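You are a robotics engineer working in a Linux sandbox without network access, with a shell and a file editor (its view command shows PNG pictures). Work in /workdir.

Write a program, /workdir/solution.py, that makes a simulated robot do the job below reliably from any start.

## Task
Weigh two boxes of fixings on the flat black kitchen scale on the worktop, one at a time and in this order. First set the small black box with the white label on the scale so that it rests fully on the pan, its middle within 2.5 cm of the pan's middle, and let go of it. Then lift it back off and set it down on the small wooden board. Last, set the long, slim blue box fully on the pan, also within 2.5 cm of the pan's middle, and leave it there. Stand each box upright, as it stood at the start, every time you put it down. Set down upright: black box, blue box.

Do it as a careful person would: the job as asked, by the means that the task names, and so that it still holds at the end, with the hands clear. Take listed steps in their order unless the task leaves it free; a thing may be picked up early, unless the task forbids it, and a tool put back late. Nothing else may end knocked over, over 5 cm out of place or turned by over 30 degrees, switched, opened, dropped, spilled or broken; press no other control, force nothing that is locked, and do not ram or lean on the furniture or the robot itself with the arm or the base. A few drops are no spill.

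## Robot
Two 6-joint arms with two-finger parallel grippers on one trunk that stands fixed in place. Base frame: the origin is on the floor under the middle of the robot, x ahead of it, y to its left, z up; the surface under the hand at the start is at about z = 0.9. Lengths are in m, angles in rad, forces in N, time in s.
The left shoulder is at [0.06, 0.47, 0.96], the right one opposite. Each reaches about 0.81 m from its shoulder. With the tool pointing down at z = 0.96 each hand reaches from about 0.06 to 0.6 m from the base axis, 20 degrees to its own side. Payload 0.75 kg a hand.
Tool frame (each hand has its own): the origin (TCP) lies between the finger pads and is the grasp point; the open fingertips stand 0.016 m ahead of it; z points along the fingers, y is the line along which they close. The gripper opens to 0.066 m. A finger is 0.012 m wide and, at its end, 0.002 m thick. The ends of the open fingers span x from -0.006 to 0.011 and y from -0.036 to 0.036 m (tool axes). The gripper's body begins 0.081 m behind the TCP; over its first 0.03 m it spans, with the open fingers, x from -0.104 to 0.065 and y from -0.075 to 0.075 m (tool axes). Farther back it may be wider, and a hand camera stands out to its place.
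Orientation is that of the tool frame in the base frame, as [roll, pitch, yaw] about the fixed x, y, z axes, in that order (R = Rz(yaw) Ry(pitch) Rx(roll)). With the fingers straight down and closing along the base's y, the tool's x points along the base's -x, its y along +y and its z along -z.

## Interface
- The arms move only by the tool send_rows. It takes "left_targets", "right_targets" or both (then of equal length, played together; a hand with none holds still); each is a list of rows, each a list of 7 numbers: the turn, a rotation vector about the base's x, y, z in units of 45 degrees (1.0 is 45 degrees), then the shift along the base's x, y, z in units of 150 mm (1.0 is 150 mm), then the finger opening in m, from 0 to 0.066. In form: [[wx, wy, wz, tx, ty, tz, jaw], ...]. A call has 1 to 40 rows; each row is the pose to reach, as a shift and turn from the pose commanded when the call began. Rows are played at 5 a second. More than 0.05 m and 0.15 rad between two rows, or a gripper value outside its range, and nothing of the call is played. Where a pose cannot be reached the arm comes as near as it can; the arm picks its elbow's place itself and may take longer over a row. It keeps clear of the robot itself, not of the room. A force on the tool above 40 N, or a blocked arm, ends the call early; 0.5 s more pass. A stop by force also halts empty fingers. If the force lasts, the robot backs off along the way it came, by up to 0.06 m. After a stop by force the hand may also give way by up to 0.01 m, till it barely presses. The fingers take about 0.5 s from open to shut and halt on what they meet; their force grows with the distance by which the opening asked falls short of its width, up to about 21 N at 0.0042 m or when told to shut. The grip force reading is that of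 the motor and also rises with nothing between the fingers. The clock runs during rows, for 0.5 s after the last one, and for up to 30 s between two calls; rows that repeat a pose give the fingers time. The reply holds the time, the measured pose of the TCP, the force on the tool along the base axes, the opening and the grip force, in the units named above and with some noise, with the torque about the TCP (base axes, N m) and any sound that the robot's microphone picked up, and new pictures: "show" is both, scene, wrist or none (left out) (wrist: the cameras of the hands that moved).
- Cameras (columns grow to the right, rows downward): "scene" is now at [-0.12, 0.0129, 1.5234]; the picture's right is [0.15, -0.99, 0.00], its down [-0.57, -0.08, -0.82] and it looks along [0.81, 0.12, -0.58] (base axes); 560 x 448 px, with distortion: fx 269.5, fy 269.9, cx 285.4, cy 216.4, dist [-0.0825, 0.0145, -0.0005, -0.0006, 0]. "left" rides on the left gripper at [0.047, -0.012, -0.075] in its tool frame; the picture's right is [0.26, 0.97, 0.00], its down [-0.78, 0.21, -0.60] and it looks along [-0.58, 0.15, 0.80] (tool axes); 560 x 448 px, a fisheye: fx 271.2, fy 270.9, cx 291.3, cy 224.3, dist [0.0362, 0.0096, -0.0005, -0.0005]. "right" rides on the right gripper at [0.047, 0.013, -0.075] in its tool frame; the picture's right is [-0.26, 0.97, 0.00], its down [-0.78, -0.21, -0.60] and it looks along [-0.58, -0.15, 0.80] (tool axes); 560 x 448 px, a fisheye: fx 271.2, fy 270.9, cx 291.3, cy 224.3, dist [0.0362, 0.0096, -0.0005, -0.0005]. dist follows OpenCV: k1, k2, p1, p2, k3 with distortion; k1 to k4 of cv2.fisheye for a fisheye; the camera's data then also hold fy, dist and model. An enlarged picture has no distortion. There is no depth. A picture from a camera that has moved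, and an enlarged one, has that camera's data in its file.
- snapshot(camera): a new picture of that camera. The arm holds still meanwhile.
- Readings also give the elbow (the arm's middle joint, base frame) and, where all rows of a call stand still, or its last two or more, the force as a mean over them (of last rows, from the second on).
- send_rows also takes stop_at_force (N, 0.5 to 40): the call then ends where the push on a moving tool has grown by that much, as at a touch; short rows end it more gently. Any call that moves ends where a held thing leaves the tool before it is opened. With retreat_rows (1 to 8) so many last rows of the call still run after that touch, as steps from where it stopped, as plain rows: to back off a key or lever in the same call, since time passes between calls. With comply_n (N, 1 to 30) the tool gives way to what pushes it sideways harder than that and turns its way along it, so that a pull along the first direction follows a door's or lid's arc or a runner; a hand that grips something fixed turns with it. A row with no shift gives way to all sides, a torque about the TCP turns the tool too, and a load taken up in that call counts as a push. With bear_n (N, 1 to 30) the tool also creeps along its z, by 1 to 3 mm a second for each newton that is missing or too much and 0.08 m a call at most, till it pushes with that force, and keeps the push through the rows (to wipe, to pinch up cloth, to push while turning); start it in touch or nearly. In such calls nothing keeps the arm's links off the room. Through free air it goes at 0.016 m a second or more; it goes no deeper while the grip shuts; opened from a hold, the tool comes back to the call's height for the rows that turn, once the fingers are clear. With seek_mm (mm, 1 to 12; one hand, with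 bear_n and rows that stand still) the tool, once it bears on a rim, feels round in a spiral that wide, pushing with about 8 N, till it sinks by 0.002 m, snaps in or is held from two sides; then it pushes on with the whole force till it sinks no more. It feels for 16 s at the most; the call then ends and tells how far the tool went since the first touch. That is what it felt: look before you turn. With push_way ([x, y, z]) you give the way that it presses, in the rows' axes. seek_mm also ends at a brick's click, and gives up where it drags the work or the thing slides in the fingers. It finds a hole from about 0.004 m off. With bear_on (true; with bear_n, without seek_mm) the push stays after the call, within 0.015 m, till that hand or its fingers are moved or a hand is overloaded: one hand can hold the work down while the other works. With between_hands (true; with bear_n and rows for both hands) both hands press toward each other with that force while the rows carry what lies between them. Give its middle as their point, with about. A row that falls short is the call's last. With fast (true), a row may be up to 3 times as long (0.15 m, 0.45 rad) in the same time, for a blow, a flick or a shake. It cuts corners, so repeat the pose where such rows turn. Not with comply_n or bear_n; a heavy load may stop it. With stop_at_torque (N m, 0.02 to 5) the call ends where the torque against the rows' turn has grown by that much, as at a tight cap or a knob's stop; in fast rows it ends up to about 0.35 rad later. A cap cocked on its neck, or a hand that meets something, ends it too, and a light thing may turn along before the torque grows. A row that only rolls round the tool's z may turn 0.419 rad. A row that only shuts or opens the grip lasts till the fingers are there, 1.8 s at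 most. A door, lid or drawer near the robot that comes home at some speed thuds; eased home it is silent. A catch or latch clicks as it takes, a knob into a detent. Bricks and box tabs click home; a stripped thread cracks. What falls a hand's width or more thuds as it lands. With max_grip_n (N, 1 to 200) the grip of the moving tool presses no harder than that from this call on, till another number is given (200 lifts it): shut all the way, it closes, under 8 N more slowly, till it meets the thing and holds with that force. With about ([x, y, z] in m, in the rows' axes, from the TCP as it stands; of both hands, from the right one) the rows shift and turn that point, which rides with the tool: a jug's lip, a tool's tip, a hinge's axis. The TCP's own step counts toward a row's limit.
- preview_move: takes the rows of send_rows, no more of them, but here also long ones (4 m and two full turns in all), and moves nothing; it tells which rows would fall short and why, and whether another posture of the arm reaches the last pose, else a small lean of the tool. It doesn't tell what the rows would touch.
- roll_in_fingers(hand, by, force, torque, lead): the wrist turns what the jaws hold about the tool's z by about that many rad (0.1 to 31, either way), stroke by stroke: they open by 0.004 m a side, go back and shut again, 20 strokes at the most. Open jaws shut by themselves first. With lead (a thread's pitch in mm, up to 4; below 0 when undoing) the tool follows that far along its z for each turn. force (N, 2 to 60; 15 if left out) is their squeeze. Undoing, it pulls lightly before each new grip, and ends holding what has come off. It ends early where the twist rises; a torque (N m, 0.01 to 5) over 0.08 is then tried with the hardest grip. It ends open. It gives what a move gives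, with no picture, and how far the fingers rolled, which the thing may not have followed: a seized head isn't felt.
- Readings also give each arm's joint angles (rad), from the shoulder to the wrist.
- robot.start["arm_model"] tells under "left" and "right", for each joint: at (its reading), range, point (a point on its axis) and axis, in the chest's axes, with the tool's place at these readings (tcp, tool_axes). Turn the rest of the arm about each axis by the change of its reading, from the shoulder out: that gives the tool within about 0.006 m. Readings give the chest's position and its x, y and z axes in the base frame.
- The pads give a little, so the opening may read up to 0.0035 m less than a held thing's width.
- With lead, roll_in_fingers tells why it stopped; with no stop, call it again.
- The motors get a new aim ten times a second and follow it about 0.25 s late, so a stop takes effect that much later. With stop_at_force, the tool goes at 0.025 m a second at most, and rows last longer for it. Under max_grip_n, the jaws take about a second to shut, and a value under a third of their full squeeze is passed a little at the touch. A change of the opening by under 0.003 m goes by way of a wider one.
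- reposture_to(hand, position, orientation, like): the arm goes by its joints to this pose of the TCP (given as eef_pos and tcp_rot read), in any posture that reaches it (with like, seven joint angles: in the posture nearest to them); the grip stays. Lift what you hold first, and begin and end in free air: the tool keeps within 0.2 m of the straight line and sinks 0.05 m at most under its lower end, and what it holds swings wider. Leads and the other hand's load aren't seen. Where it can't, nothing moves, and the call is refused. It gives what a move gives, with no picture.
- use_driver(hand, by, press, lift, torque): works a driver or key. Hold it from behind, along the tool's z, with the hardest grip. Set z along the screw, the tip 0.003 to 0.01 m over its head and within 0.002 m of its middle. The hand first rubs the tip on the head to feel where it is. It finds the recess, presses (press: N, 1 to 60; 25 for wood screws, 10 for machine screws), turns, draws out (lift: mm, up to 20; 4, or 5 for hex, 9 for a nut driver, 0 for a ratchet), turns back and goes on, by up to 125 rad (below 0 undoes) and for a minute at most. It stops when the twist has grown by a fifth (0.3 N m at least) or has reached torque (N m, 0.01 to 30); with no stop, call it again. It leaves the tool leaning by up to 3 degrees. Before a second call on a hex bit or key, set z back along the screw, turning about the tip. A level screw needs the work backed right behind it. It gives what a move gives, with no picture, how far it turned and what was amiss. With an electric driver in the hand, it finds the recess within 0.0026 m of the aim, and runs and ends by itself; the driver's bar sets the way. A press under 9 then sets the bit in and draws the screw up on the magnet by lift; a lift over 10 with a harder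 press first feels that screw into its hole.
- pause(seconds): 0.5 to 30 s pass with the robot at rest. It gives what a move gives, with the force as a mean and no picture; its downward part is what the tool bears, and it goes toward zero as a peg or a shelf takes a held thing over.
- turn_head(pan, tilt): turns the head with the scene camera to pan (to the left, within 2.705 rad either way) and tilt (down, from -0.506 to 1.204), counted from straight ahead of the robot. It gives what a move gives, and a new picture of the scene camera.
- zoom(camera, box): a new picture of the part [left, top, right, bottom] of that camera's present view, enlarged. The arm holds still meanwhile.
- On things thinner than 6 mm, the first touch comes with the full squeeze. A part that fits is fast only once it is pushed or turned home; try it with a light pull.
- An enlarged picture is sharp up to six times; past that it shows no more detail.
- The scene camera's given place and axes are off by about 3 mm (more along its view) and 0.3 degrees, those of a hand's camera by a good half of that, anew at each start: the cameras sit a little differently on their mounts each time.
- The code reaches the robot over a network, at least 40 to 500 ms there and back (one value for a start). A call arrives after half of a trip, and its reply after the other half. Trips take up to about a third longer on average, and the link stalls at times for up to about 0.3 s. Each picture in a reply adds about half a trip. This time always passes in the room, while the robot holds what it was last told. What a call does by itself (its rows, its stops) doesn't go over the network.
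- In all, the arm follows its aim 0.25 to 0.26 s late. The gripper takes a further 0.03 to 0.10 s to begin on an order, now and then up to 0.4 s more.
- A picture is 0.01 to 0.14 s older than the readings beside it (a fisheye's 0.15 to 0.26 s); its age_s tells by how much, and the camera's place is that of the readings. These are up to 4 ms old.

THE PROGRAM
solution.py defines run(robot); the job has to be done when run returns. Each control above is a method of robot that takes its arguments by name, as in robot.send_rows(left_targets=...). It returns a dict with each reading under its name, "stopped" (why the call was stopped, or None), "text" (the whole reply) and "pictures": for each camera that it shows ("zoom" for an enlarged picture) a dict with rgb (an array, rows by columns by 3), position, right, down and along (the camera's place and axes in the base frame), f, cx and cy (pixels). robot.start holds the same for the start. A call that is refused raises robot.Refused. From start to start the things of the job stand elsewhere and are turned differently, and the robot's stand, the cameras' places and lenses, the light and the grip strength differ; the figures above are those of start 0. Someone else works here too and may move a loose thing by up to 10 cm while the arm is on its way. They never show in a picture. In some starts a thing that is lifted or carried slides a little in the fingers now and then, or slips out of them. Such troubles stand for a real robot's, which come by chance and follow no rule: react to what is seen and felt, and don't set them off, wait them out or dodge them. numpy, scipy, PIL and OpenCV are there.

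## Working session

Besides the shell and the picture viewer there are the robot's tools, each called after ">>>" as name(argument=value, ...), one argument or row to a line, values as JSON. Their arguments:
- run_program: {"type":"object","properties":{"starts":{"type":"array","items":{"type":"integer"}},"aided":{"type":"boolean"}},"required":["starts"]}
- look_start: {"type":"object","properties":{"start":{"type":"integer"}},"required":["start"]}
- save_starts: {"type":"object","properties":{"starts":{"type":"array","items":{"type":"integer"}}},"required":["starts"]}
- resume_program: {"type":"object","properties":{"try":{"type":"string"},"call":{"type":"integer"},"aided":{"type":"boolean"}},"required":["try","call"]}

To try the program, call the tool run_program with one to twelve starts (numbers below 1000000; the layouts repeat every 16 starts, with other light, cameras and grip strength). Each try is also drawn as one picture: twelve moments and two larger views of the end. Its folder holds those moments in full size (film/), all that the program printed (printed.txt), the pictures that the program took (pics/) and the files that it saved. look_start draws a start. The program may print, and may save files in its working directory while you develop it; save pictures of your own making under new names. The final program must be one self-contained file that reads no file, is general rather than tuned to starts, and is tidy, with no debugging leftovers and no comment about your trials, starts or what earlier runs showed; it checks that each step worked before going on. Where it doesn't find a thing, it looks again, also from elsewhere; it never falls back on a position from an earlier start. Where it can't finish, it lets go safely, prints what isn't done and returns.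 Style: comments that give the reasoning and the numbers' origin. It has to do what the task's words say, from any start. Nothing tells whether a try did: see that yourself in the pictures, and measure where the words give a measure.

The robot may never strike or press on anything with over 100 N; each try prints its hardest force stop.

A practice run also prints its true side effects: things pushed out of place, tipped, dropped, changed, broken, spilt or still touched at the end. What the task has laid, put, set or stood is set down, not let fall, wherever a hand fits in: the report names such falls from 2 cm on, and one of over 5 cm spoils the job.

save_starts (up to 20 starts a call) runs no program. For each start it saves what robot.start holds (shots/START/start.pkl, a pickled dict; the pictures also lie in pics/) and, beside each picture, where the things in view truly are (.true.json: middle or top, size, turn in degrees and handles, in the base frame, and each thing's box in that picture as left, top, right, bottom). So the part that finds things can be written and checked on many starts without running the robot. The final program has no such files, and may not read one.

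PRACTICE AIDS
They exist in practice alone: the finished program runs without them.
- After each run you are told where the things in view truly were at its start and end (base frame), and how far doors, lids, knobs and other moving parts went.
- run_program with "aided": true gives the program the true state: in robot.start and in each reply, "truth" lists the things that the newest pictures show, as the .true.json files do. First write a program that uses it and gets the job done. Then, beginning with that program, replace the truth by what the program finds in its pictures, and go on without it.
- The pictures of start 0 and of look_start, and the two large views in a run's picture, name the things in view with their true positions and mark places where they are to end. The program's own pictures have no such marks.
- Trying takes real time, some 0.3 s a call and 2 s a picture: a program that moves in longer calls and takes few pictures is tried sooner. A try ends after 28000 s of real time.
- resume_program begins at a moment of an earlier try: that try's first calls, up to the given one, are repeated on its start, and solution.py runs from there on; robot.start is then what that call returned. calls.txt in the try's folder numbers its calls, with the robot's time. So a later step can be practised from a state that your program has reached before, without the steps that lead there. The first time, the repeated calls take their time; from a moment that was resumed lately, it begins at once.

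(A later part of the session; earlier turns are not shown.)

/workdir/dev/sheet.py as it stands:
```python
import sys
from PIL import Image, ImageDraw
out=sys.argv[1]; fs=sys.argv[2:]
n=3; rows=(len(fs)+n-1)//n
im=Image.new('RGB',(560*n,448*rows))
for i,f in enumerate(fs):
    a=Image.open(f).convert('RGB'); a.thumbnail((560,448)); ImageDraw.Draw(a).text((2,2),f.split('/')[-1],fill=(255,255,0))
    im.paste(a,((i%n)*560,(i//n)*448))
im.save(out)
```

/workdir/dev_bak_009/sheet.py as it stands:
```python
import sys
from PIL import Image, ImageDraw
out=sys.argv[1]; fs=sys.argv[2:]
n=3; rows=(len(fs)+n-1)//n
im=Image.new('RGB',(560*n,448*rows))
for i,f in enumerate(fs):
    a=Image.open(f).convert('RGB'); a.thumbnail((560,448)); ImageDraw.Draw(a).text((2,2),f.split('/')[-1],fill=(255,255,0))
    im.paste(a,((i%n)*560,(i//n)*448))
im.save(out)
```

>>> run_program(
  starts=[80,81,82,83,84,85,86,87,88,89,94,95],
  aided=true,
)

```text
start 80: the program ran to its end; ended at 246 s after 145 calls; force stops 0; side effects: none; picture: runs/016_start80/film.png
truly, at the start (base frame, m): brad box middle [0.358, 0.021, 0.942], turned -90.0 degrees; kitchen scale pan top [0.498, -0.23, 0.918], turned -90.0 degrees; veneered panel middle [0.615, -0.01, 0.909], turned -10.0 degrees; shim box middle [0.403, 0.157, 1.01], turned 154.0 degrees; kitchen scale tare button middle [0.394, -0.285, 0.919], slid to -0.0 (shut 0.0, open 0.002); kitchen scale middle [0.48, -0.23, 0.909], turned -90.0 degrees; dishwasher start button middle [0.293, -0.258, 0.78], slid to -0.0 (shut 0.0, open 0.004); screw clamp middle [0.599, 0.592, 1.476], turned -90.0 degrees
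truly, at the end (base frame, m): brad box middle [0.616, -0.009, 0.96], turned -70.0 degrees; kitchen scale pan top [0.498, -0.23, 0.918], turned -90.0 degrees; veneered panel middle [0.615, -0.01, 0.909], turned -10.0 degrees; shim box middle [0.498, -0.232, 1.028], turned 155.0 degrees; kitchen scale tare button middle [0.394, -0.285, 0.919], slid to -0.0 (shut 0.0, open 0.002); kitchen scale middle [0.48, -0.23, 0.909], turned -90.0 degrees; screw clamp middle [0.599, 0.238, 1.471], turned -90.0 degrees; screw clamp middle [0.599, 0.592, 1.476], turned -90.0 degrees; dishwasher start button middle [0.293, -0.258, 0.78], slid to -0.0 (shut 0.0, open 0.004); clamp pad middle [0.628, 0.238, 1.455], slid to 0.0001 (shut -0.012, open 0.008); work glove middle [0.643, -0.299, 1.463]; clamp arm middle [0.591, 0.238, 1.499], slid to 0.0 (shut -0.031, open 0.055)
truly, parts that move: kitchen scale tare button slides from 0 (shut) to 2 (open) mm: -0 at the start, -0 to -0 on the way, -0 at the end; dishwasher start button slides from 0 (shut) to 4 (open) mm: -0 at the start, -0 to -0 on the way, -0 at the end; clamp pad slides from -12 (shut) to 8 (open) mm: 0.1 at the start, 0.1 to 0.1 on the way, 0.1 at the end; clamp arm slides from -31 (shut) to 55 (open) mm: 0 at the start, 0 to 0 on the way, 0 at the end
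Done: the black box was weighed and stands on the board, the blue box on the scale.

start 81: the program ran to its end; ended at 370 s after 202 calls; force stops 0; side effects: none; picture: runs/016_start81/film.png
truly, at the start (base frame, m): brad box middle [0.346, 0.084, 0.942], turned -90.0 degrees; kitchen scale pan top [0.491, -0.08, 0.918], turned -90.0 degrees; veneered panel middle [0.587, 0.219, 0.909], turned -179.0 degrees; shim box middle [0.369, 0.22, 1.01], turned 115.0 degrees; kitchen scale tare button middle [0.387, -0.135, 0.919], slid to -0.0 (shut 0.0, open 0.002); kitchen scale middle [0.473, -0.08, 0.909], turned -90.0 degrees; dishwasher start button middle [0.293, -0.108, 0.78], slid to -0.0 (shut 0.0, open 0.004)
truly, at the end (base frame, m): brad box middle [0.59, 0.221, 0.96], turned -70.0 degrees; kitchen scale pan top [0.491, -0.08, 0.918], turned -90.0 degrees; veneered panel middle [0.587, 0.219, 0.909], turned -179.0 degrees; shim box middle [0.49, -0.082, 1.028], turned 55.0 degrees; screw clamp middle [0.599, 0.388, 1.471], turned -90.0 degrees; kitchen scale tare button middle [0.387, -0.135, 0.919], slid to -0.0 (shut 0.0, open 0.002); clamp arm middle [0.591, 0.388, 1.499], slid to 0.0 (shut -0.031, open 0.055)
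truly, parts that move: kitchen scale tare button slides from 0 (shut) to 2 (open) mm: -0 at the start, -0 to -0 on the way, -0 at the end; dishwasher start button slides from 0 (shut) to 4 (open) mm: -0 at the start, -0 to -0 on the way, -0 at the end; clamp arm slides from -31 (shut) to 55 (open) mm: 0 at the start, 0 to 0 on the way, 0 at the end
Starting afresh: the blue box has slid in the fingers.
Done: the black box was weighed and stands on the board, the blue box on the scale.

start 82: the program ran to its end; ended at 410 s after 188 calls; force stops 0; side effects: none; picture: runs/016_start82/film.png
truly, at the start (base frame, m): brad box middle [0.406, 0.009, 0.942], turned -90.0 degrees; kitchen scale pan top [0.498, -0.127, 0.918], turned -90.0 degrees; veneered panel middle [0.603, 0.141, 0.909], turned 42.0 degrees; shim box middle [0.383, 0.24, 1.01], turned -134.0 degrees; kitchen scale tare button middle [0.394, -0.182, 0.919], slid to -0.0 (shut 0.0, open 0.002); kitchen scale middle [0.48, -0.127, 0.909], turned -90.0 degrees; dishwasher start button middle [0.343, -0.208, 0.78], slid to -0.0 (shut 0.0, open 0.004)
truly, at the end (base frame, m): brad box middle [0.605, 0.141, 0.96], turned -64.0 degrees; kitchen scale pan top [0.498, -0.127, 0.918], turned -90.0 degrees; veneered panel middle [0.603, 0.141, 0.909], turned 42.0 degrees; shim box middle [0.498, -0.132, 1.028], turned -135.0 degrees; kitchen scale tare button middle [0.394, -0.182, 0.919], slid to -0.0 (shut 0.0, open 0.002); screw clamp middle [0.649, 0.288, 1.471], turned -90.0 degrees; kitchen scale middle [0.48, -0.127, 0.909], turned -90.0 degrees; dishwasher start button middle [0.343, -0.208, 0.78], slid to -0.0 (shut 0.0, open 0.004)
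truly, parts that move: kitchen scale tare button slides from 0 (shut) to 2 (open) mm: -0 at the start, -0 to -0 on the way, -0 at the end; dishwasher start button slides from 0 (shut) to 4 (open) mm: -0 at the start, -0 to -0 on the way, -0 at the end; clamp arm slides from -31 (shut) to 55 (open) mm: 0 at the start, 0 to 0 on the way, 0 at the end
Starting afresh: the left hand does not see the things where they were.
Done: the black box was weighed and stands on the board, the blue box on the scale.

start 83: the program ran to its end; ended at 486 s after 274 calls; force stops 0; side effects: none; picture: runs/016_start83/film.png
truly, at the start (base frame, m): brad box middle [0.427, 0.024, 0.942], turned -90.0 degrees; kitchen scale pan top [0.498, -0.14, 0.918], turned -90.0 degrees; veneered panel middle [0.704, 0.141, 0.909], turned 152.0 degrees; shim box middle [0.358, 0.117, 1.01], turned 49.0 degrees; kitchen scale tare button middle [0.394, -0.195, 0.919], slid to -0.0 (shut 0.0, open 0.002); kitchen scale middle [0.48, -0.14, 0.909], turned -90.0 degrees; dishwasher start button middle [0.343, -0.058, 0.78], slid to -0.0 (shut 0.0, open 0.004)
truly, at the end (base frame, m): brad box middle [0.705, 0.14, 0.96], turned -91.0 degrees; kitchen scale pan top [0.498, -0.14, 0.918], turned -90.0 degrees; veneered panel middle [0.704, 0.141, 0.909], turned 152.0 degrees; shim box middle [0.497, -0.141, 1.028], turned 49.0 degrees; kitchen scale tare button middle [0.394, -0.195, 0.919], slid to -0.0 (shut 0.0, open 0.002); screw clamp middle [0.649, 0.438, 1.471], turned -90.0 degrees; kitchen scale middle [0.48, -0.14, 0.909], turned -90.0 degrees
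truly, parts that move: kitchen scale tare button slides from 0 (shut) to 2 (open) mm: -0 at the start, -0 to -0 on the way, -0 at the end; dishwasher start button slides from 0 (shut) to 4 (open) mm: -0 at the start, -0 to -0 on the way, -0 at the end; clamp pad slides from -12 (shut) to 8 (open) mm: 0.1 at the start, 0.1 to 0.1 on the way, 0.1 at the end; clamp handle turns from -2160 (shut) to 1440 (open) degrees: 21.6 at the start, 21.6 to 21.6 on the way, 21.6 at the end
Starting afresh: the right hand does not see the things where they were.
Done: the black box was weighed and stands on the board, the blue box on the scale.

start 84: the program ran to its end; ended at 568 s after 276 calls; force stops 0; side effects: none; picture: runs/016_start84/film.png
truly, at the start (base frame, m): brad box middle [0.347, -0.162, 0.942], turned -90.0 degrees; kitchen scale pan top [0.448, -0.307, 0.918], turned -90.0 degrees; veneered panel middle [0.635, -0.186, 0.909], turned -101.0 degrees; shim box middle [0.365, -0.054, 1.01], turned -92.0 degrees; kitchen scale tare button middle [0.344, -0.362, 0.919], slid to -0.0 (shut 0.0, open 0.002); kitchen scale middle [0.43, -0.307, 0.909], turned -90.0 degrees; dishwasher start button middle [0.293, -0.258, 0.78], slid to -0.0 (shut 0.0, open 0.004)
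truly, at the end (base frame, m): brad box middle [0.637, -0.185, 0.96], turned -48.0 degrees; kitchen scale pan top [0.448, -0.307, 0.918], turned -90.0 degrees; veneered panel middle [0.636, -0.185, 0.909], turned -101.0 degrees; shim box middle [0.448, -0.308, 1.028], turned -93.0 degrees; kitchen scale tare button middle [0.344, -0.362, 0.919], slid to -0.0 (shut 0.0, open 0.002); kitchen scale middle [0.43, -0.307, 0.909], turned -90.0 degrees; screw clamp middle [0.599, 0.238, 1.471], turned -90.0 degrees; screw clamp middle [0.599, 0.592, 1.476], turned -90.0 degrees; dishwasher start button middle [0.293, -0.258, 0.78], slid to -0.0 (shut 0.0, open 0.004); work glove middle [0.643, -0.298, 1.463]; clamp pad middle [0.628, 0.238, 1.455], slid to 0.0001 (shut -0.012, open 0.008); clamp arm middle [0.591, 0.238, 1.499], slid to 0.0 (shut -0.031, open 0.055)
truly, parts that move: kitchen scale tare button slides from 0 (shut) to 2 (open) mm: -0 at the start, -0 to -0 on the way, -0 at the end; dishwasher start button slides from 0 (shut) to 4 (open) mm: -0 at the start, -0 to -0 on the way, -0 at the end; clamp pad slides from -12 (shut) to 8 (open) mm: 0.1 at the start, 0.1 to 0.1 on the way, 0.1 at the end; clamp arm slides from -31 (shut) to 55 (open) mm: 0 at the start, 0 to 0 on the way, 0 at the end
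Starting afresh: the black box has slid in the fingers.
Starting afresh: the black box has slid in the fingers.
Starting afresh: the blue box has slid in the fingers.
Done: the black box was weighed and stands on the board, the blue box on the scale.

start 85: the program ran to its end; ended at 335 s after 176 calls; force stops 0; side effects: none; picture: runs/016_start85/film.png
truly, at the start (base frame, m): brad box middle [0.4, 0.072, 0.942], turned -90.0 degrees; kitchen scale pan top [0.489, -0.08, 0.918], turned -90.0 degrees; veneered panel middle [0.704, 0.128, 0.909], turned -80.0 degrees; shim box middle [0.374, 0.18, 1.01], turned 28.0 degrees; kitchen scale tare button middle [0.385, -0.135, 0.919], slid to -0.0 (shut 0.0, open 0.002); kitchen scale middle [0.471, -0.08, 0.909], turned -90.0 degrees; dishwasher start button middle [0.293, -0.108, 0.78], slid to -0.0 (shut 0.0, open 0.004)
truly, at the end (base frame, m): brad box middle [0.708, 0.128, 0.96], turned -91.0 degrees; kitchen scale pan top [0.489, -0.08, 0.918], turned -90.0 degrees; veneered panel middle [0.704, 0.128, 0.909], turned -80.0 degrees; shim box middle [0.487, -0.081, 1.028], turned -32.0 degrees; screw clamp middle [0.599, 0.388, 1.471], turned -90.0 degrees; kitchen scale tare button middle [0.385, -0.135, 0.919], slid to -0.0 (shut 0.0, open 0.002); clamp arm middle [0.591, 0.388, 1.499], slid to 0.0 (shut -0.031, open 0.055); kitchen scale middle [0.471, -0.08, 0.909], turned -90.0 degrees
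truly, parts that move: kitchen scale tare button slides from 0 (shut) to 2 (open) mm: -0 at the start, -0 to -0 on the way, -0 at the end; dishwasher start button slides from 0 (shut) to 4 (open) mm: -0 at the start, -0 to -0 on the way, -0 at the end; clamp arm slides from -31 (shut) to 55 (open) mm: 0 at the start, 0 to 0 on the way, 0 at the end
Done: the black box was weighed and stands on the board, the blue box on the scale.

start 86: the program ran to its end; ended at 465 s after 265 calls; force stops 0; side effects: none; picture: runs/016_start86/film.png
truly, at the start (base frame, m): brad box middle [0.482, 0.033, 0.942], turned -90.0 degrees; kitchen scale pan top [0.548, -0.133, 0.918], turned -90.0 degrees; veneered panel middle [0.641, 0.187, 0.909], turned 72.0 degrees; shim box middle [0.47, 0.167, 1.01], turned 174.0 degrees; kitchen scale tare button middle [0.444, -0.188, 0.919], slid to -0.0 (shut 0.0, open 0.002); kitchen scale middle [0.53, -0.133, 0.909], turned -90.0 degrees; dishwasher start button middle [0.393, -0.258, 0.78], slid to -0.0 (shut 0.0, open 0.004)
truly, at the end (base frame, m): brad box middle [0.643, 0.188, 0.96], turned -89.0 degrees; kitchen scale pan top [0.548, -0.133, 0.918], turned -90.0 degrees; veneered panel middle [0.642, 0.187, 0.909], turned 72.0 degrees; shim box middle [0.547, -0.134, 1.028], turned 136.0 degrees; kitchen scale tare button middle [0.444, -0.188, 0.919], slid to -0.0 (shut 0.0, open 0.002); kitchen scale middle [0.53, -0.133, 0.909], turned -90.0 degrees; dishwasher start button middle [0.393, -0.258, 0.78], slid to -0.0 (shut 0.0, open 0.004)
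truly, parts that move: kitchen scale tare button slides from 0 (shut) to 2 (open) mm: -0 at the start, -0 to -0 on the way, -0 at the end; dishwasher start button slides from 0 (shut) to 4 (open) mm: -0 at the start, -0 to -0 on the way, -0 at the end; clamp pad slides from -12 (shut) to 8 (open) mm: 0.1 at the start, 0.1 to 0.1 on the way, 0.1 at the end; clamp arm slides from -31 (shut) to 55 (open) mm: 0 at the start, 0 to 0 on the way, 0 at the end; clamp handle turns from -2160 (shut) to 1440 (open) degrees: 21.6 at the start, 21.6 to 21.6 on the way, 21.6 at the end
Done: the black box was weighed and stands on the board, the blue box on the scale.

start 87: the program ran to its end; ended at 263 s after 144 calls; force stops 0; side effects: none; picture: runs/016_start87/film.png
truly, at the start (base frame, m): brad box middle [0.304, 0.013, 0.942], turned -90.0 degrees; kitchen scale pan top [0.448, -0.172, 0.918], turned -90.0 degrees; veneered panel middle [0.544, 0.089, 0.909], turned 8.0 degrees; shim box middle [0.342, 0.211, 1.01], turned 135.0 degrees; kitchen scale tare button middle [0.344, -0.227, 0.919], slid to -0.0 (shut 0.0, open 0.002); kitchen scale middle [0.43, -0.172, 0.909], turned -90.0 degrees; dishwasher start button middle [0.293, -0.108, 0.78], slid to -0.0 (shut 0.0, open 0.004)
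truly, at the end (base frame, m): brad box middle [0.544, 0.091, 0.96], turned -49.0 degrees; kitchen scale pan top [0.448, -0.172, 0.918], turned -90.0 degrees; veneered panel middle [0.544, 0.089, 0.909], turned 8.0 degrees; shim box middle [0.452, -0.175, 1.028], turned 155.0 degrees; kitchen scale tare button middle [0.344, -0.227, 0.919], slid to -0.0 (shut 0.0, open 0.002); screw clamp middle [0.599, 0.388, 1.471], turned -90.0 degrees; kitchen scale middle [0.43, -0.172, 0.909], turned -90.0 degrees; clamp arm middle [0.591, 0.388, 1.499], slid to 0.0 (shut -0.031, open 0.055)
truly, parts that move: kitchen scale tare button slides from 0 (shut) to 2 (open) mm: -0 at the start, -0 to -0 on the way, -0 at the end; dishwasher start button slides from 0 (shut) to 4 (open) mm: -0 at the start, -0 to -0 on the way, -0 at the end; clamp arm slides from -31 (shut) to 55 (open) mm: 0 at the start, 0 to 0 on the way, 0 at the end
Done: the black box was weighed and stands on the board, the blue box on the scale.

start 88: the program ran to its end; ended at 337 s after 190 calls; force stops 0; side effects: none; picture: runs/016_start88/film.png
truly, at the start (base frame, m): brad box middle [0.409, 0.031, 0.942], turned -90.0 degrees; kitchen scale pan top [0.448, -0.13, 0.918], turned -90.0 degrees; veneered panel middle [0.668, 0.079, 0.909], turned 121.0 degrees; shim box middle [0.406, 0.232, 1.01], turned -140.0 degrees; kitchen scale tare button middle [0.344, -0.185, 0.919], slid to -0.0 (shut 0.0, open 0.002); kitchen scale middle [0.43, -0.13, 0.909], turned -90.0 degrees; dishwasher start button middle [0.343, -0.158, 0.78], slid to -0.0 (shut 0.0, open 0.004)
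truly, at the end (base frame, m): brad box middle [0.67, 0.078, 0.96], turned -110.0 degrees; kitchen scale pan top [0.448, -0.13, 0.918], turned -90.0 degrees; veneered panel middle [0.668, 0.079, 0.909], turned 121.0 degrees; shim box middle [0.448, -0.131, 1.028], turned 141.0 degrees; kitchen scale tare button middle [0.344, -0.185, 0.919], slid to -0.0 (shut 0.0, open 0.002); screw clamp middle [0.649, 0.338, 1.471], turned -90.0 degrees; kitchen scale middle [0.43, -0.13, 0.909], turned -90.0 degrees
truly, parts that move: kitchen scale tare button slides from 0 (shut) to 2 (open) mm: -0 at the start, -0 to -0 on the way, -0 at the end; dishwasher start button slides from 0 (shut) to 4 (open) mm: -0 at the start, -0 to -0 on the way, -0 at the end; clamp arm slides from -31 (shut) to 55 (open) mm: 0 at the start, 0 to 0 on the way, 0 at the end; clamp handle turns from -2160 (shut) to 1440 (open) degrees: 21.6 at the start, 21.6 to 21.6 on the way, 21.6 at the end
Starting afresh: the right hand does not see the things where they were.
Done: the black box was weighed and stands on the board, the blue box on the scale.

start 89: the program ran to its end; ended at 433 s after 217 calls; force stops 0; side effects: none; picture: runs/016_start89/film.png
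truly, at the start (base frame, m): brad box middle [0.336, -0.015, 0.942], turned -90.0 degrees; kitchen scale pan top [0.448, -0.246, 0.918], turned -90.0 degrees; veneered panel middle [0.614, 0.018, 0.909], turned -127.0 degrees; shim box middle [0.381, 0.165, 1.01], turned -81.0 degrees; kitchen scale tare button middle [0.344, -0.301, 0.919], slid to -0.0 (shut 0.0, open 0.002); kitchen scale middle [0.43, -0.246, 0.909], turned -90.0 degrees; dishwasher start button middle [0.293, -0.108, 0.78], slid to -0.0 (shut 0.0, open 0.004)
truly, at the end (base frame, m): brad box middle [0.616, 0.019, 0.96], turned -69.0 degrees; kitchen scale pan top [0.448, -0.246, 0.918], turned -90.0 degrees; veneered panel middle [0.614, 0.018, 0.909], turned -127.0 degrees; shim box middle [0.448, -0.245, 1.028], turned -80.0 degrees; kitchen scale tare button middle [0.344, -0.301, 0.919], slid to -0.0 (shut 0.0, open 0.002); kitchen scale middle [0.43, -0.246, 0.909], turned -90.0 degrees; screw clamp middle [0.599, 0.388, 1.471], turned -90.0 degrees; clamp pad middle [0.629, 0.388, 1.455], slid to 0.0001 (shut -0.012, open 0.008); clamp arm middle [0.591, 0.388, 1.499], slid to 0.0 (shut -0.031, open 0.055)
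truly, parts that move: kitchen scale tare button slides from 0 (shut) to 2 (open) mm: -0 at the start, -0 to -0 on the way, -0 at the end; dishwasher start button slides from 0 (shut) to 4 (open) mm: -0 at the start, -0 to -0 on the way, -0 at the end; clamp pad slides from -12 (shut) to 8 (open) mm: 0.1 at the start, 0.1 to 0.1 on the way, 0.1 at the end; clamp arm slides from -31 (shut) to 55 (open) mm: 0 at the start, 0 to 0 on the way, 0 at the end
Starting afresh: the black box has slid in the fingers.
Starting afresh: the black box has slid in the fingers.
Done: the black box was weighed and stands on the board, the blue box on the scale.

start 94: the program ran to its end; ended at 469 s after 223 calls; force stops 0; side effects: none; picture: runs/016_start94/film.png
truly, at the start (base frame, m): brad box middle [0.434, -0.063, 0.942], turned -90.0 degrees; kitchen scale pan top [0.548, -0.23, 0.918], turned -90.0 degrees; veneered panel middle [0.676, 0.107, 0.909], turned 66.0 degrees; shim box middle [0.422, 0.035, 1.01], turned -175.0 degrees; kitchen scale tare button middle [0.444, -0.285, 0.919], slid to -0.0 (shut 0.0, open 0.002); kitchen scale middle [0.53, -0.23, 0.909], turned -90.0 degrees; dishwasher start button middle [0.343, -0.258, 0.78], slid to -0.0 (shut 0.0, open 0.004)
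truly, at the end (base frame, m): brad box middle [0.678, 0.106, 0.96], turned -109.0 degrees; kitchen scale pan top [0.548, -0.23, 0.918], turned -90.0 degrees; veneered panel middle [0.676, 0.107, 0.909], turned 66.0 degrees; shim box middle [0.548, -0.231, 1.028], turned -175.0 degrees; kitchen scale tare button middle [0.444, -0.285, 0.919], slid to -0.0 (shut 0.0, open 0.002); kitchen scale middle [0.53, -0.23, 0.909], turned -90.0 degrees; screw clamp middle [0.649, 0.238, 1.471], turned -90.0 degrees; dishwasher start button middle [0.343, -0.258, 0.78], slid to -0.0 (shut 0.0, open 0.004)
truly, parts that move: kitchen scale tare button slides from 0 (shut) to 2 (open) mm: -0 at the start, -0 to -0 on the way, -0 at the end; dishwasher start button slides from 0 (shut) to 4 (open) mm: -0 at the start, -0 to -0 on the way, -0 at the end; clamp arm slides from -31 (shut) to 55 (open) mm: 0 at the start, 0 to 0 on the way, 0 at the end
Done: the black box was weighed and stands on the board, the blue box on the scale.

start 95: the program ran to its end; ended at 488 s after 228 calls; force stops 0; side effects: none; picture: runs/016_start95/film.png
truly, at the start (base frame, m): brad box middle [0.354, -0.006, 0.942], turned -90.0 degrees; kitchen scale pan top [0.498, -0.213, 0.918], turned -90.0 degrees; veneered panel middle [0.623, 0.009, 0.909], turned -92.0 degrees; shim box middle [0.374, 0.191, 1.01], turned -4.0 degrees; kitchen scale tare button middle [0.394, -0.268, 0.919], slid to -0.0 (shut 0.0, open 0.002); kitchen scale middle [0.48, -0.213, 0.909], turned -90.0 degrees; dishwasher start button middle [0.343, -0.208, 0.78], slid to -0.0 (shut 0.0, open 0.004)
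truly, at the end (base frame, m): brad box middle [0.624, -0.003, 0.96], turned -42.0 degrees; kitchen scale pan top [0.498, -0.213, 0.918], turned -90.0 degrees; veneered panel middle [0.623, 0.009, 0.909], turned -92.0 degrees; shim box middle [0.495, -0.213, 1.028], turned -1.0 degrees; kitchen scale tare button middle [0.394, -0.268, 0.919], slid to -0.0 (shut 0.0, open 0.002); kitchen scale middle [0.48, -0.213, 0.909], turned -90.0 degrees; screw clamp middle [0.649, 0.288, 1.471], turned -90.0 degrees
truly, parts that move: kitchen scale tare button slides from 0 (shut) to 2 (open) mm: -0 at the start, -0 to -0 on the way, -0 at the end; dishwasher start button slides from 0 (shut) to 4 (open) mm: -0 at the start, -0 to -0 on the way, -0 at the end; clamp pad slides from -12 (shut) to 8 (open) mm: 0.1 at the start, 0.1 to 0.1 on the way, 0.1 at the end; clamp arm slides from -31 (shut) to 55 (open) mm: 0 at the start, 0 to 0 on the way, 0 at the end
Starting afresh: the black box has slid in the fingers.
Starting afresh: the blue box has slid in the fingers.
Done: the black box was weighed and stands on the board, the blue box on the scale.
```

```bash
cd /workdir/dev; python3 ev.py 016 | cut -c1-700
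```

```text
80 138:hold blue 1.00/680 apart 5 tilt 0.4 foot 920 
81 26:hold blac 0.99/592 apart 6 tilt 0.7 foot 929 | 64:hold blue 0.90/457 apart 32 tilt 0.6 foot 901 | 64:SETBACK the blue box has slid in the fingers | 141:hold blac 1.00/600 apart 5 tilt 0.8 foot 944 
82 96:MOVED black [-42.  84.   0.] | 98:SETBACK the left hand does not see the things where they were lblac=0.01@98
83 53:MOVED black [ 88. -16.   0.] | 55:SETBACK the right hand does not see the things where they were | 267:hold blue 0.99/396 apart 5 tilt 0.3 foot 919 lblac=0.15@55
84 106:hold blac 0.92/708 apart 25 tilt 0.1 foot 918 | 106:SETBACK the black box has slid in the fingers | 144:hold blac 0.90/974 apart 26 tilt 0.7 foot 904 | 144:SETBACK the black box has slid in the fingers | 217:hold blue 0.98/380 apart 40 tilt 1.0 foot 900 | 217:SETBACK the blue box has slid in the fingers | 269:hold blue 0.98/390 apart 5 tilt 0.5 foot 920 
85  
86  
87 43:hold blac 0.74/588 apart 0 tilt 0.6 foot 918 cblac=0.24@12
88 14:MOVED black [94.  9.  0.] | 16:SETBACK the right hand does not see the things where they were lblac=0.22@16
89 34:hold blac 0.97/684 apart 48 tilt 0.6 foot 900 | 34:SETBACK the black box has slid in the fingers | 111:hold blac 0.98/464 apart 21 tilt 1.3 foot 918 | 111:SETBACK the black box has slid in the fingers | 119:hold blac 0.98/440 apart 13 tilt 0.4 foot 918 
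94  
95 76:hold blac 0.90/472 apart 50 tilt 13.0 foot 902 | 76:SETBACK the black box has slid in the fingers | 163:hold blue 0.98/528 apart 33 tilt 0.4 foot 900 | 163:SETBACK the blue box has slid in the fingers | 205:hold blue 1.00/664 apart 9 tilt 1.8 foot 942 
```

```bash
cd /workdir/dev; R=../runs/016_start; grep -E '^\[12 .*blac' ${R}87/trace.txt | cut -c1-120; awk -F'[][ ]' '$2>=29 && $2<=52' ${R}89/trace.txt | grep -vE 'fit|route|sight|search|leaning|is_pl|refresh' | cut -c1-150; echo; awk -F'[][ ]' '$2>=70 && $2<=96' ${R}95/trace.txt | grep -vE 'fit|route|sight|search|leaning|is_pl|refresh' | cut -c1-150; python3 sheet.py ../pics/s.png ${R}89/o_034_check_hold.jpg ${R}95/o_076_check_hold.jpg ${R}87/o_043_check_hold.jpg
```

```text
[12 41s]    fit compare blac 0.00/4 strain 0.0  [0. 0. 0. 0. 0. 0.]
[12 41s]    fit compare blac 0.24/228 strain 3.2  [  0.    0.    0.1 -47.9  -2.    0. ]
[29 69s]       TRUTH black box (0.335, -0.014, 0.974) -90.0 1
[30 69s] check_hold HOLD blac 0.94/1052 apart 2 width 0.0548 box (333.6,-11.9,975.2) yaw -89.8 tilt 0.6 foot 932
[32 72s]       TRUTH black box (0.376, -0.057, 0.98) -90.0 1
[33 75s]       TRUTH black box (0.407, -0.114, 0.943) -89.0 0
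[34 75s] check_hold HOLD blac 0.97/684 apart 48 width 0.0546 box (404.9,-111.6,942.7) yaw -88.7 tilt 0.6 foot 900
[34 75s] SETBACK the black box has slid in the fingers
[35 75s] check_hold HOLD blac 0.97/684 apart 0 width 0.0546 box (404.8,-112.2,942.7) yaw -88.7 tilt 0.6 foot 900
[36 80s]       TRUTH black box (0.408, -0.112, 0.984) -89.0 1
[36 80s] plan 1.05 right blac lean 24 az 2->0 [ 405.5 -109.7]->[ 400. -100.]
[37 84s]       TRUTH black box (0.404, -0.102, 0.995) -89.0 1
[38 84s] check_hold HOLD blac 0.99/699 apart 0 width 0.0546 box (401.9,-99.4,994.9) yaw -88.3 tilt 1.5 foot 951
[39 87s]       TRUTH black box (0.405, -0.102, 0.959) -89.0 0
[40 89s]       TRUTH black box (0.404, -0.102, 0.954) -89.0 0
[41 90s]       TRUTH black box (0.404, -0.102, 0.948) -89.0 1
[42 92s]       TRUTH black box (0.403, -0.101, 0.943) -88.0 1
[43 93s]       TRUTH black box (0.405, -0.101, 0.943) -89.0 0
[44 95s]       TRUTH black box (0.405, -0.101, 0.942) -89.0 0
[44 95s] lower box (403.6,-98.3,942.2) yaw -88.2 tilt 0.9 wanted (401.9,-99.4,942.5) yaw -88.3 tilt 0.0
[45 95s] check_hold HOLD blac 0.99/703 apart 1 width 0.0546 box (403.6,-98.6,942.4) yaw -88.2 tilt 0.6 foot 900

[70 144s]       TRUTH black box (0.5, -0.212, 0.961) -90.0 0
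[70 144s] pick width 0.0546 box (502.7,-214.6,960.5) yaw -89.4 tilt 0.0
[71 147s]       TRUTH black box (0.501, -0.211, 0.973) -91.0 1
[72 147s] check_hold HOLD blac 1.00/488 apart 2 width 0.0546 box (504.0,-213.7,973.8) yaw -91.1 tilt 0.4 foot 931
[74 151s]       TRUTH black box (0.57, -0.178, 0.961) -89.0 0
[75 154s]       TRUTH black box (0.628, -0.143, 0.952) -82.0 14
[76 154s] check_hold HOLD blac 0.90/472 apart 50 width 0.0546 box (631.3,-146.3,953.3) yaw -82.3 tilt 13.0 foot 902
[76 154s] SETBACK the black box has slid in the fingers
[77 154s] check_hold HOLD blac 0.92/512 apart 0 width 0.0546 box (631.5,-145.9,953.2) yaw -82.1 tilt 13.2 foot 901
[78 161s]       TRUTH black box (0.629, -0.141, 0.97) -82.0 17
[78 161s] plan 1.19 right blac lean 62 az 7->7 [ 632.4 -144. ]->[ 670. -160.]
[79 166s]       TRUTH black box (0.648, -0.143, 0.99) -84.0 7
[80 169s]       TRUTH black box (0.669, -0.155, 0.982) -82.0 1
[81 169s] check_hold HOLD blac 0.92/472 apart 1 width 0.0546 box (672.4,-158.6,983.0) yaw -82.0 tilt 0.4 foot 940
[82 172s]       TRUTH black box (0.667, -0.155, 0.957) -81.0 1
[83 173s]       TRUTH black box (0.668, -0.157, 0.951) -82.0 2
[84 175s]       TRUTH black box (0.669, -0.157, 0.945) -82.0 1
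[85 176s]       TRUTH black box (0.668, -0.155, 0.943) -82.0 1
[86 178s]       TRUTH black box (0.669, -0.155, 0.943) -82.0 1
[87 180s]       TRUTH black box (0.67, -0.155, 0.943) -81.0 0
[87 180s] lower box (673.3,-158.1,942.5) yaw -81.8 tilt 0.6 wanted (672.4,-158.6,942.5) yaw -82.0 tilt 0.0
[88 180s] check_hold HOLD blac 0.90/496 apart 1 width 0.0546 box (673.1,-157.9,943.7) yaw -81.6 tilt 1.0 foot 900
[89 184s]       TRUTH black box (0.67, -0.154, 0.942) -81.0 0
[96 204s] plan 2.14 right blac lean 57 az 8->48 [ 674.5 -156.6]->[627.6  -6.5]
```

View /workdir/pics/s.png

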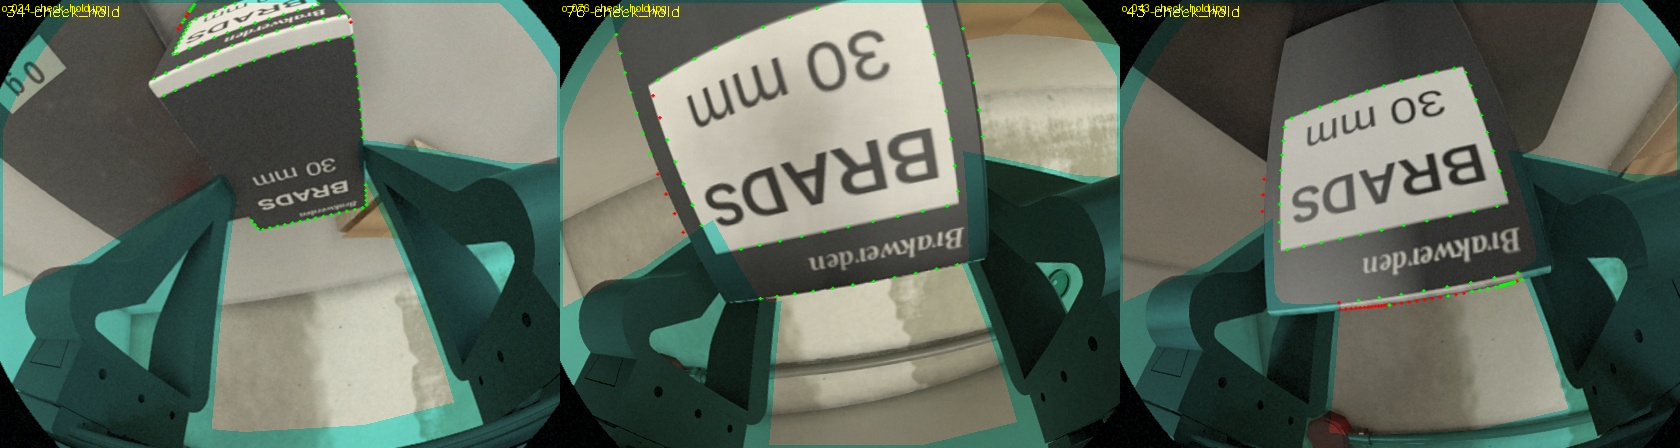

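```bash
cd /workdir/dev; ls; cat build.sh; wc -l p*_*.py; cat p7_job.py
```

```text
build.sh
ed.py
err.pkl
ev.py
fingers_left.npy
fingers_right.npy
hook_lean.py
kin.py
lg.py
ov.py
p1_geo.py
p2_vis.py
p3_find.py
p4_arm.py
p5_scene.py
p6_plan.py
p7_job.py
pt.py
sheet.py
t1.py
t10.py
t11.py
t12.py
t13.py
t14.py
t15.py
t16.py
t17.py
t18.py
t19.py
t2.py
t20.py
t21.py
t22.py
t23.py
t24.py
t25.py
t26.py
t3.py
t4.py
t5.py
t6.py
t7.py
t8.py
t9.py
tk.py
vt.py
wrap.py
#!/bin/sh
cd /workdir/dev
cat p1_geo.py p2_vis.py p3_find.py p4_arm.py p5_scene.py p6_plan.py p7_job.py > ../solution.py
[ "$1" = final ] || cat wrap.py >> ../solution.py
cd ..; python3 -c "import solution" && wc -l solution.py
   90 p1_geo.py
  375 p2_vis.py
  115 p3_find.py
  240 p4_arm.py
  143 p5_scene.py
  283 p6_plan.py
  255 p7_job.py
 1501 total
# ---------------------------------------------------------------------------
# Handling the boxes
# ---------------------------------------------------------------------------

def leave_start(arm):
    """The fingertips start as low as the tall box's top, so they rise first, and fold in
    a little, as the arm may be stretched."""
    inward = unit((arm.shoulder - arm.tool[:3, 3]) * [1, 1, 0])
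    arm.go_straight(shifted(arm.tool, 0.045 * (UP + inward)), CARRY_PACE)
    arm.follow(np.linspace(arm.joints, park_posture(arm), 12), FREE_PACE)


def travel(scene, arm, joints):
    """Move toward a posture; returns whether the arm has got there. A box that has slid down
    would run into the rim of the scale or the board, so a carry halts before each rim."""
    way, tightest = route(scene, arm, arm.joints, joints, scene.poses, arm.box, arm.grip)
    if tightest > 12:       # some millimetres tighter than a plan may be, as poses have been refined since
        raise Setback(f"the {arm.name} arm has no clear way")
    if not arm.box:
        arm.follow(way, FREE_PACE)
        return True
    way = np.linspace(way[:-1], way[1:], 5, axis=1).reshape(-1, 6)
    foot = to_world(arm.pose_at(way) @ np.linalg.inv(arm.grip), arm.box.rim) * [1, 1, 0] + WORKTOP_Z * UP
    gaps = np.array([plate.distance(scene.poses[plate], foot).min(-1) for plate in PLATES])
    at_rim = ((gaps < 0.015) & (np.maximum.accumulate(gaps, axis=1) > 0.03)).any(0)
    arm.follow(way[np.cumsum(at_rim) == 0], CARRY_PACE)
    return not at_rim.any()


def park(scene, arm):
    """Up first, then across: a thing that has been moved meanwhile is not hit that way."""
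    if length(arm.joints - park_posture(arm)) > 0.1:
        for joints in (overhead(arm, arm.joints), park_posture(arm)):
            arm.follow(route(scene, arm, arm.joints, joints, scene.poses)[0], FREE_PACE)


def sight(scene, arm, view=None):
    """Look with the hand's camera. Returns the things' poses as it sees them, or None if one
    that should be in plain view is not there."""
    fit = scene.locate_hand(arm, scene.poses, view)
    if all(fit.seen[thing] < 150 or fit.share(thing) > 0.35 * scene.strictness for thing in scene.poses):
        return fit.poses
    return None


def aim(scene, arm, box):
    poses = sight(scene, arm)
    if poses is None:
        raise Setback(f"the {arm.name} hand does not see the things where they were")
    return poses[box]


def pick(scene, arm, box, grip):
    """Come down behind the box in stages, looking at each whether all is still in its place,
    then slide the open fingers over it and close them."""
    for height in (1, 0.4, 0):
        stand_off = arm.joints_for(backed(aim(scene, arm, box) @ grip, STAND_OFF))
        travel(scene, arm, stand_off + height * (overhead(arm, stand_off) - stand_off))
        if scene.disturbed():
            raise Setback("something has been moved")

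    # The last stop outside the box has the fingertips 8 mm before it. From there on the open
    # fingers have only 5 mm to spare on each side of the black box, so the aim is checked twice more.
    distances = np.arange(0, STAND_OFF, 0.002)
    tips = to_world(grip, np.outer(0.016 - distances, UP))
    mouth = distances[box.distance(np.eye(4), tips) < 0.008].max()
    for here, there in itertools.pairwise((STAND_OFF, mouth, mouth / 2, 0)):
        pose = aim(scene, arm, box)
        if here < STAND_OFF:
            arm.settle(backed(pose @ grip, here))
        arm.depth = STAND_OFF - there
        arm.go_straight(backed(pose @ grip, there))
    arm.settle(pose @ grip)

    width = 2 * np.abs(grip[:3, 1]) @ box.half
    arm.set_jaw(*np.arange(OPEN - 0.005, width - 0.008, -0.005), 0)
    if abs(arm.width - width) > 0.005:      # the pads give by up to 3.5 mm
        raise Setback(f"the fingers did not close on the {box.name}")
    # Closing has centred the box between the fingers and squared it to them.
    off = twist_between(np.eye(4), np.linalg.inv(pose @ grip) @ arm.tool)
    arm.box, arm.grip, arm.depth = box, grip @ twisted(np.eye(4), off * [0, 1, 0, 1, 0, 1]), 0
    arm.taken_from = scene.poses.pop(box)
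    scene.set_down.discard(box)


def lift(arm):
    arm.go_straight(hover(arm, arm.box, arm.box_pose, arm.grip))


def check_hold(scene, arm):
    """See how the box sits in the fingers: it can slide down, at most until it meets the
    worktop, and swing between their faces. Returns the picture."""
    box, view = arm.box, arm.view()
    fingers, pinch = view.covered, arm.tool @ make_pose(np.eye(3), PINCH)

    def fit_after(slide, swing):
        swung = twisted(pinch, np.r_[swing * DEG * pinch[:3, 1], 0, 0, 0])
        pose = swung @ np.linalg.inv(pinch) @ shifted(arm.box_pose, -slide * UP)
        view.covered = fingers.copy()
        view.cover_thing(box, pose, -0.002, covered=0)      # it is nearer than the fingertips
        play = block_diag(*[pinch[:3, :3]] * 2) @ np.diag([0.7 * DEG, 3 * DEG, 0.7 * DEG, 0.004, 0.0007, 0.004])
        play[3:] += np.cross(play[:3].T, pose[:3, 3] - pinch[:3, 3]).T
        return Fit(view, {**scene.poses, box: pose}, {box: play})

    fit = fit_after(0, 0)
    if fit.share(box) < 0.9:
        fit = max((fit_after(slide, swing) for slide in np.arange(-1, 6) * 0.01 for swing in range(-20, 21, 10)),
                  key=lambda fit: fit.merit(box))
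    if fit.share(box) > 0.55:
        arm.grip = np.linalg.inv(fit.poses[box]) @ arm.tool
    view.covered = fingers
    return view


def lower(arm, end):
    """Bring the held box down on its place, the last bit in steps of 5 mm, until the arm no
    longer follows. The force reading is too full of friction to tell the touch."""
    tool = end @ arm.grip
    arm.go_straight(shifted(tool, 0.014 * UP))
    height, pressed = arm.tool[2, 3] - tool[2, 3], 0
    # A stall above the expected height is more likely friction, which yields within 2 cm.
    # Should the scale or the board be gone, the worktop is at most 2 cm further down.
    while pressed < (0.008 if height < 0.004 else 0.02) and height > -0.025:
        arm.go_straight(shifted(tool, (height - 0.005) * UP))
        sunk, height = height - (arm.tool[2, 3] - tool[2, 3]), arm.tool[2, 3] - tool[2, 3]
        pressed = pressed + 0.005 - sunk if sunk < 0.0025 else 0


def let_go(scene, arm):
    """Open slowly, and draw the fingers straight back off the box."""
    if arm.box:
        scene.poses[arm.box] = rest_on_support(arm.box, righted(arm.box_pose), scene.poses)
        arm.box, arm.grip, arm.depth = None, None, STAND_OFF
    tool = arm.tool
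    arm.set_jaw(*np.arange(arm.width + 0.002, OPEN - 0.004, 0.005), OPEN)
    depth, arm.depth = arm.depth, 0
    for share in (0.25, 0.55, 1):
        arm.go_straight(backed(tool, share * depth))


def set_down(scene, arm, end):
    """Lower the box, and again if it has swung on the way: the tall one topples from 10 degrees on."""
    for _ in range(3):
        lower(arm, end)
        check_hold(scene, arm)
        if tilt_of(arm.box_pose) < 4 * DEG:
            break
    scene.set_down.add(arm.box)
    let_go(scene, arm)


def make_move(scene, box, plate):
    """One pick and place toward standing the box on the plate."""
    arm, carried, grip, _, end = next_move(scene, box, plate)
    pick(scene, arm, carried, grip)
    lift(arm)
    first_hold, arrived = np.linalg.inv(arm.grip), False
    for _ in range(8):
        view = check_hold(scene, arm)
        if not arrived and carried.apart(first_hold, np.linalg.inv(arm.grip)) > 0.016:
            raise Setback(f"the {carried.name} has slid in the fingers")
        if scene.disturbed() or not sight(scene, arm, view):
            scene.refresh()
            if carried is not box:
                break
            end = next_move(scene, box, plate).end
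        elif arrived:
            set_down(scene, arm, end)
            return
        arrived = travel(scene, arm, arm.joints_for(hover(arm, carried, end, arm.grip)))
    raise Setback(f"the place for the {carried.name} is in doubt")


def put_away(scene, arm):
    """Stand the held box back if it is still over its old place, else on the nearest free
    spot or, if the arm cannot go there, where it is."""
    box, end = arm.box, arm.taken_from
    check_hold(scene, arm)
    if tilt_of(end) > 5 * DEG or length((end - arm.box_pose)[:2, 3]) > 0.03:
        lift(arm)
        spots = free_spots(box, arm.box_pose, scene.poses, scene.worktop)
        moves = plan(scene, box, arm.box_pose, scene.poses, spots)[1]
        with contextlib.suppress(Setback):
            for _ in range(4 if moves else 0):
                arrived = travel(scene, arm, arm.joints_for(hover(arm, box, moves[0].end, arm.grip)))
                check_hold(scene, arm)
                if arrived:
                    break
        end = rest_on_support(box, righted(arm.box_pose), scene.poses)
    if arm.holds():
        with contextlib.suppress(Setback):
            set_down(scene, arm, end)
    if arm.box and arm.holds():     # stopped on the way down, so it rests on something
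        let_go(scene, arm)


def clear_hands(scene):
    """From any state to both hands empty, open and parked."""
    for arm in scene.arms:
        if scene.wide is None:
            leave_start(arm)
        if arm.box and arm.holds():
            put_away(scene, arm)
        if arm.box:         # lost: it is somewhere under the hand, so go straight up
            scene.poses[arm.box] = rest_on_support(arm.box, righted(arm.box_pose), scene.poses)
            arm.box = arm.grip = None
            arm.follow(np.linspace(arm.joints, overhead(arm, arm.joints), 12), CARRY_PACE)
        if arm.depth or arm.jaw < OPEN:
            let_go(scene, arm)
        park(scene, arm)


# ---------------------------------------------------------------------------
# The job
# ---------------------------------------------------------------------------

STEPS = ((BLACK_BOX, SCALE), (BLACK_BOX, BOARD), (BLUE_BOX, SCALE))
MOST_ROUNDS = 24        # one move each; an undisturbed job takes three to six
MOST_SETBACKS = 7       # in a row


def is_placed(scene, box, plate):
    """Set down upright and wholly on the pan or the board; on the pan also within 2 cm of its
    middle, which leaves 5 mm of the task's measure for the error of seeing it."""
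    off, inside = seat(box, scene.poses[box], plate, scene.poses[plate])
    return (box in scene.set_down and tilt_of(scene.poses[box]) < 5 * DEG
            and inside > 0.001 and (plate is BOARD or off < 0.02))


def run(robot):
    scene = Scene(robot)
    wanted = to_do = STEPS
    for rounds in range(MOST_ROUNDS + 3):       # the extra ones only put down what is still held
        try:
            clear_hands(scene)
            if scene.setbacks >= MOST_SETBACKS:
                break
            scene.refresh(from_scratch=scene.setbacks > 0)
            if is_placed(scene, *STEPS[0]):
                wanted = STEPS[1:]      # the black box is weighed; the rest must hold at the end
            to_do = [step for step in wanted if not is_placed(scene, *step)]
            if not to_do or rounds >= MOST_ROUNDS:
                break
            make_move(scene, *to_do[0])
            scene.setbacks = 0
        except (Setback, robot.Refused) as trouble:
            print(f"Starting afresh: {trouble}.")
            scene.setbacks += 1
            for arm in scene.arms:
                if not (arm.box or arm.depth):
                    arm.forget_error()  # it may have been learnt from a thing that had been moved
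    if not to_do:
        print("Done: the black box was weighed and stands on the board, the blue box on the scale.")
    for box, plate in to_do:
        print(f"Not done: the {box.name} is not set on the {plate.name}.")
```

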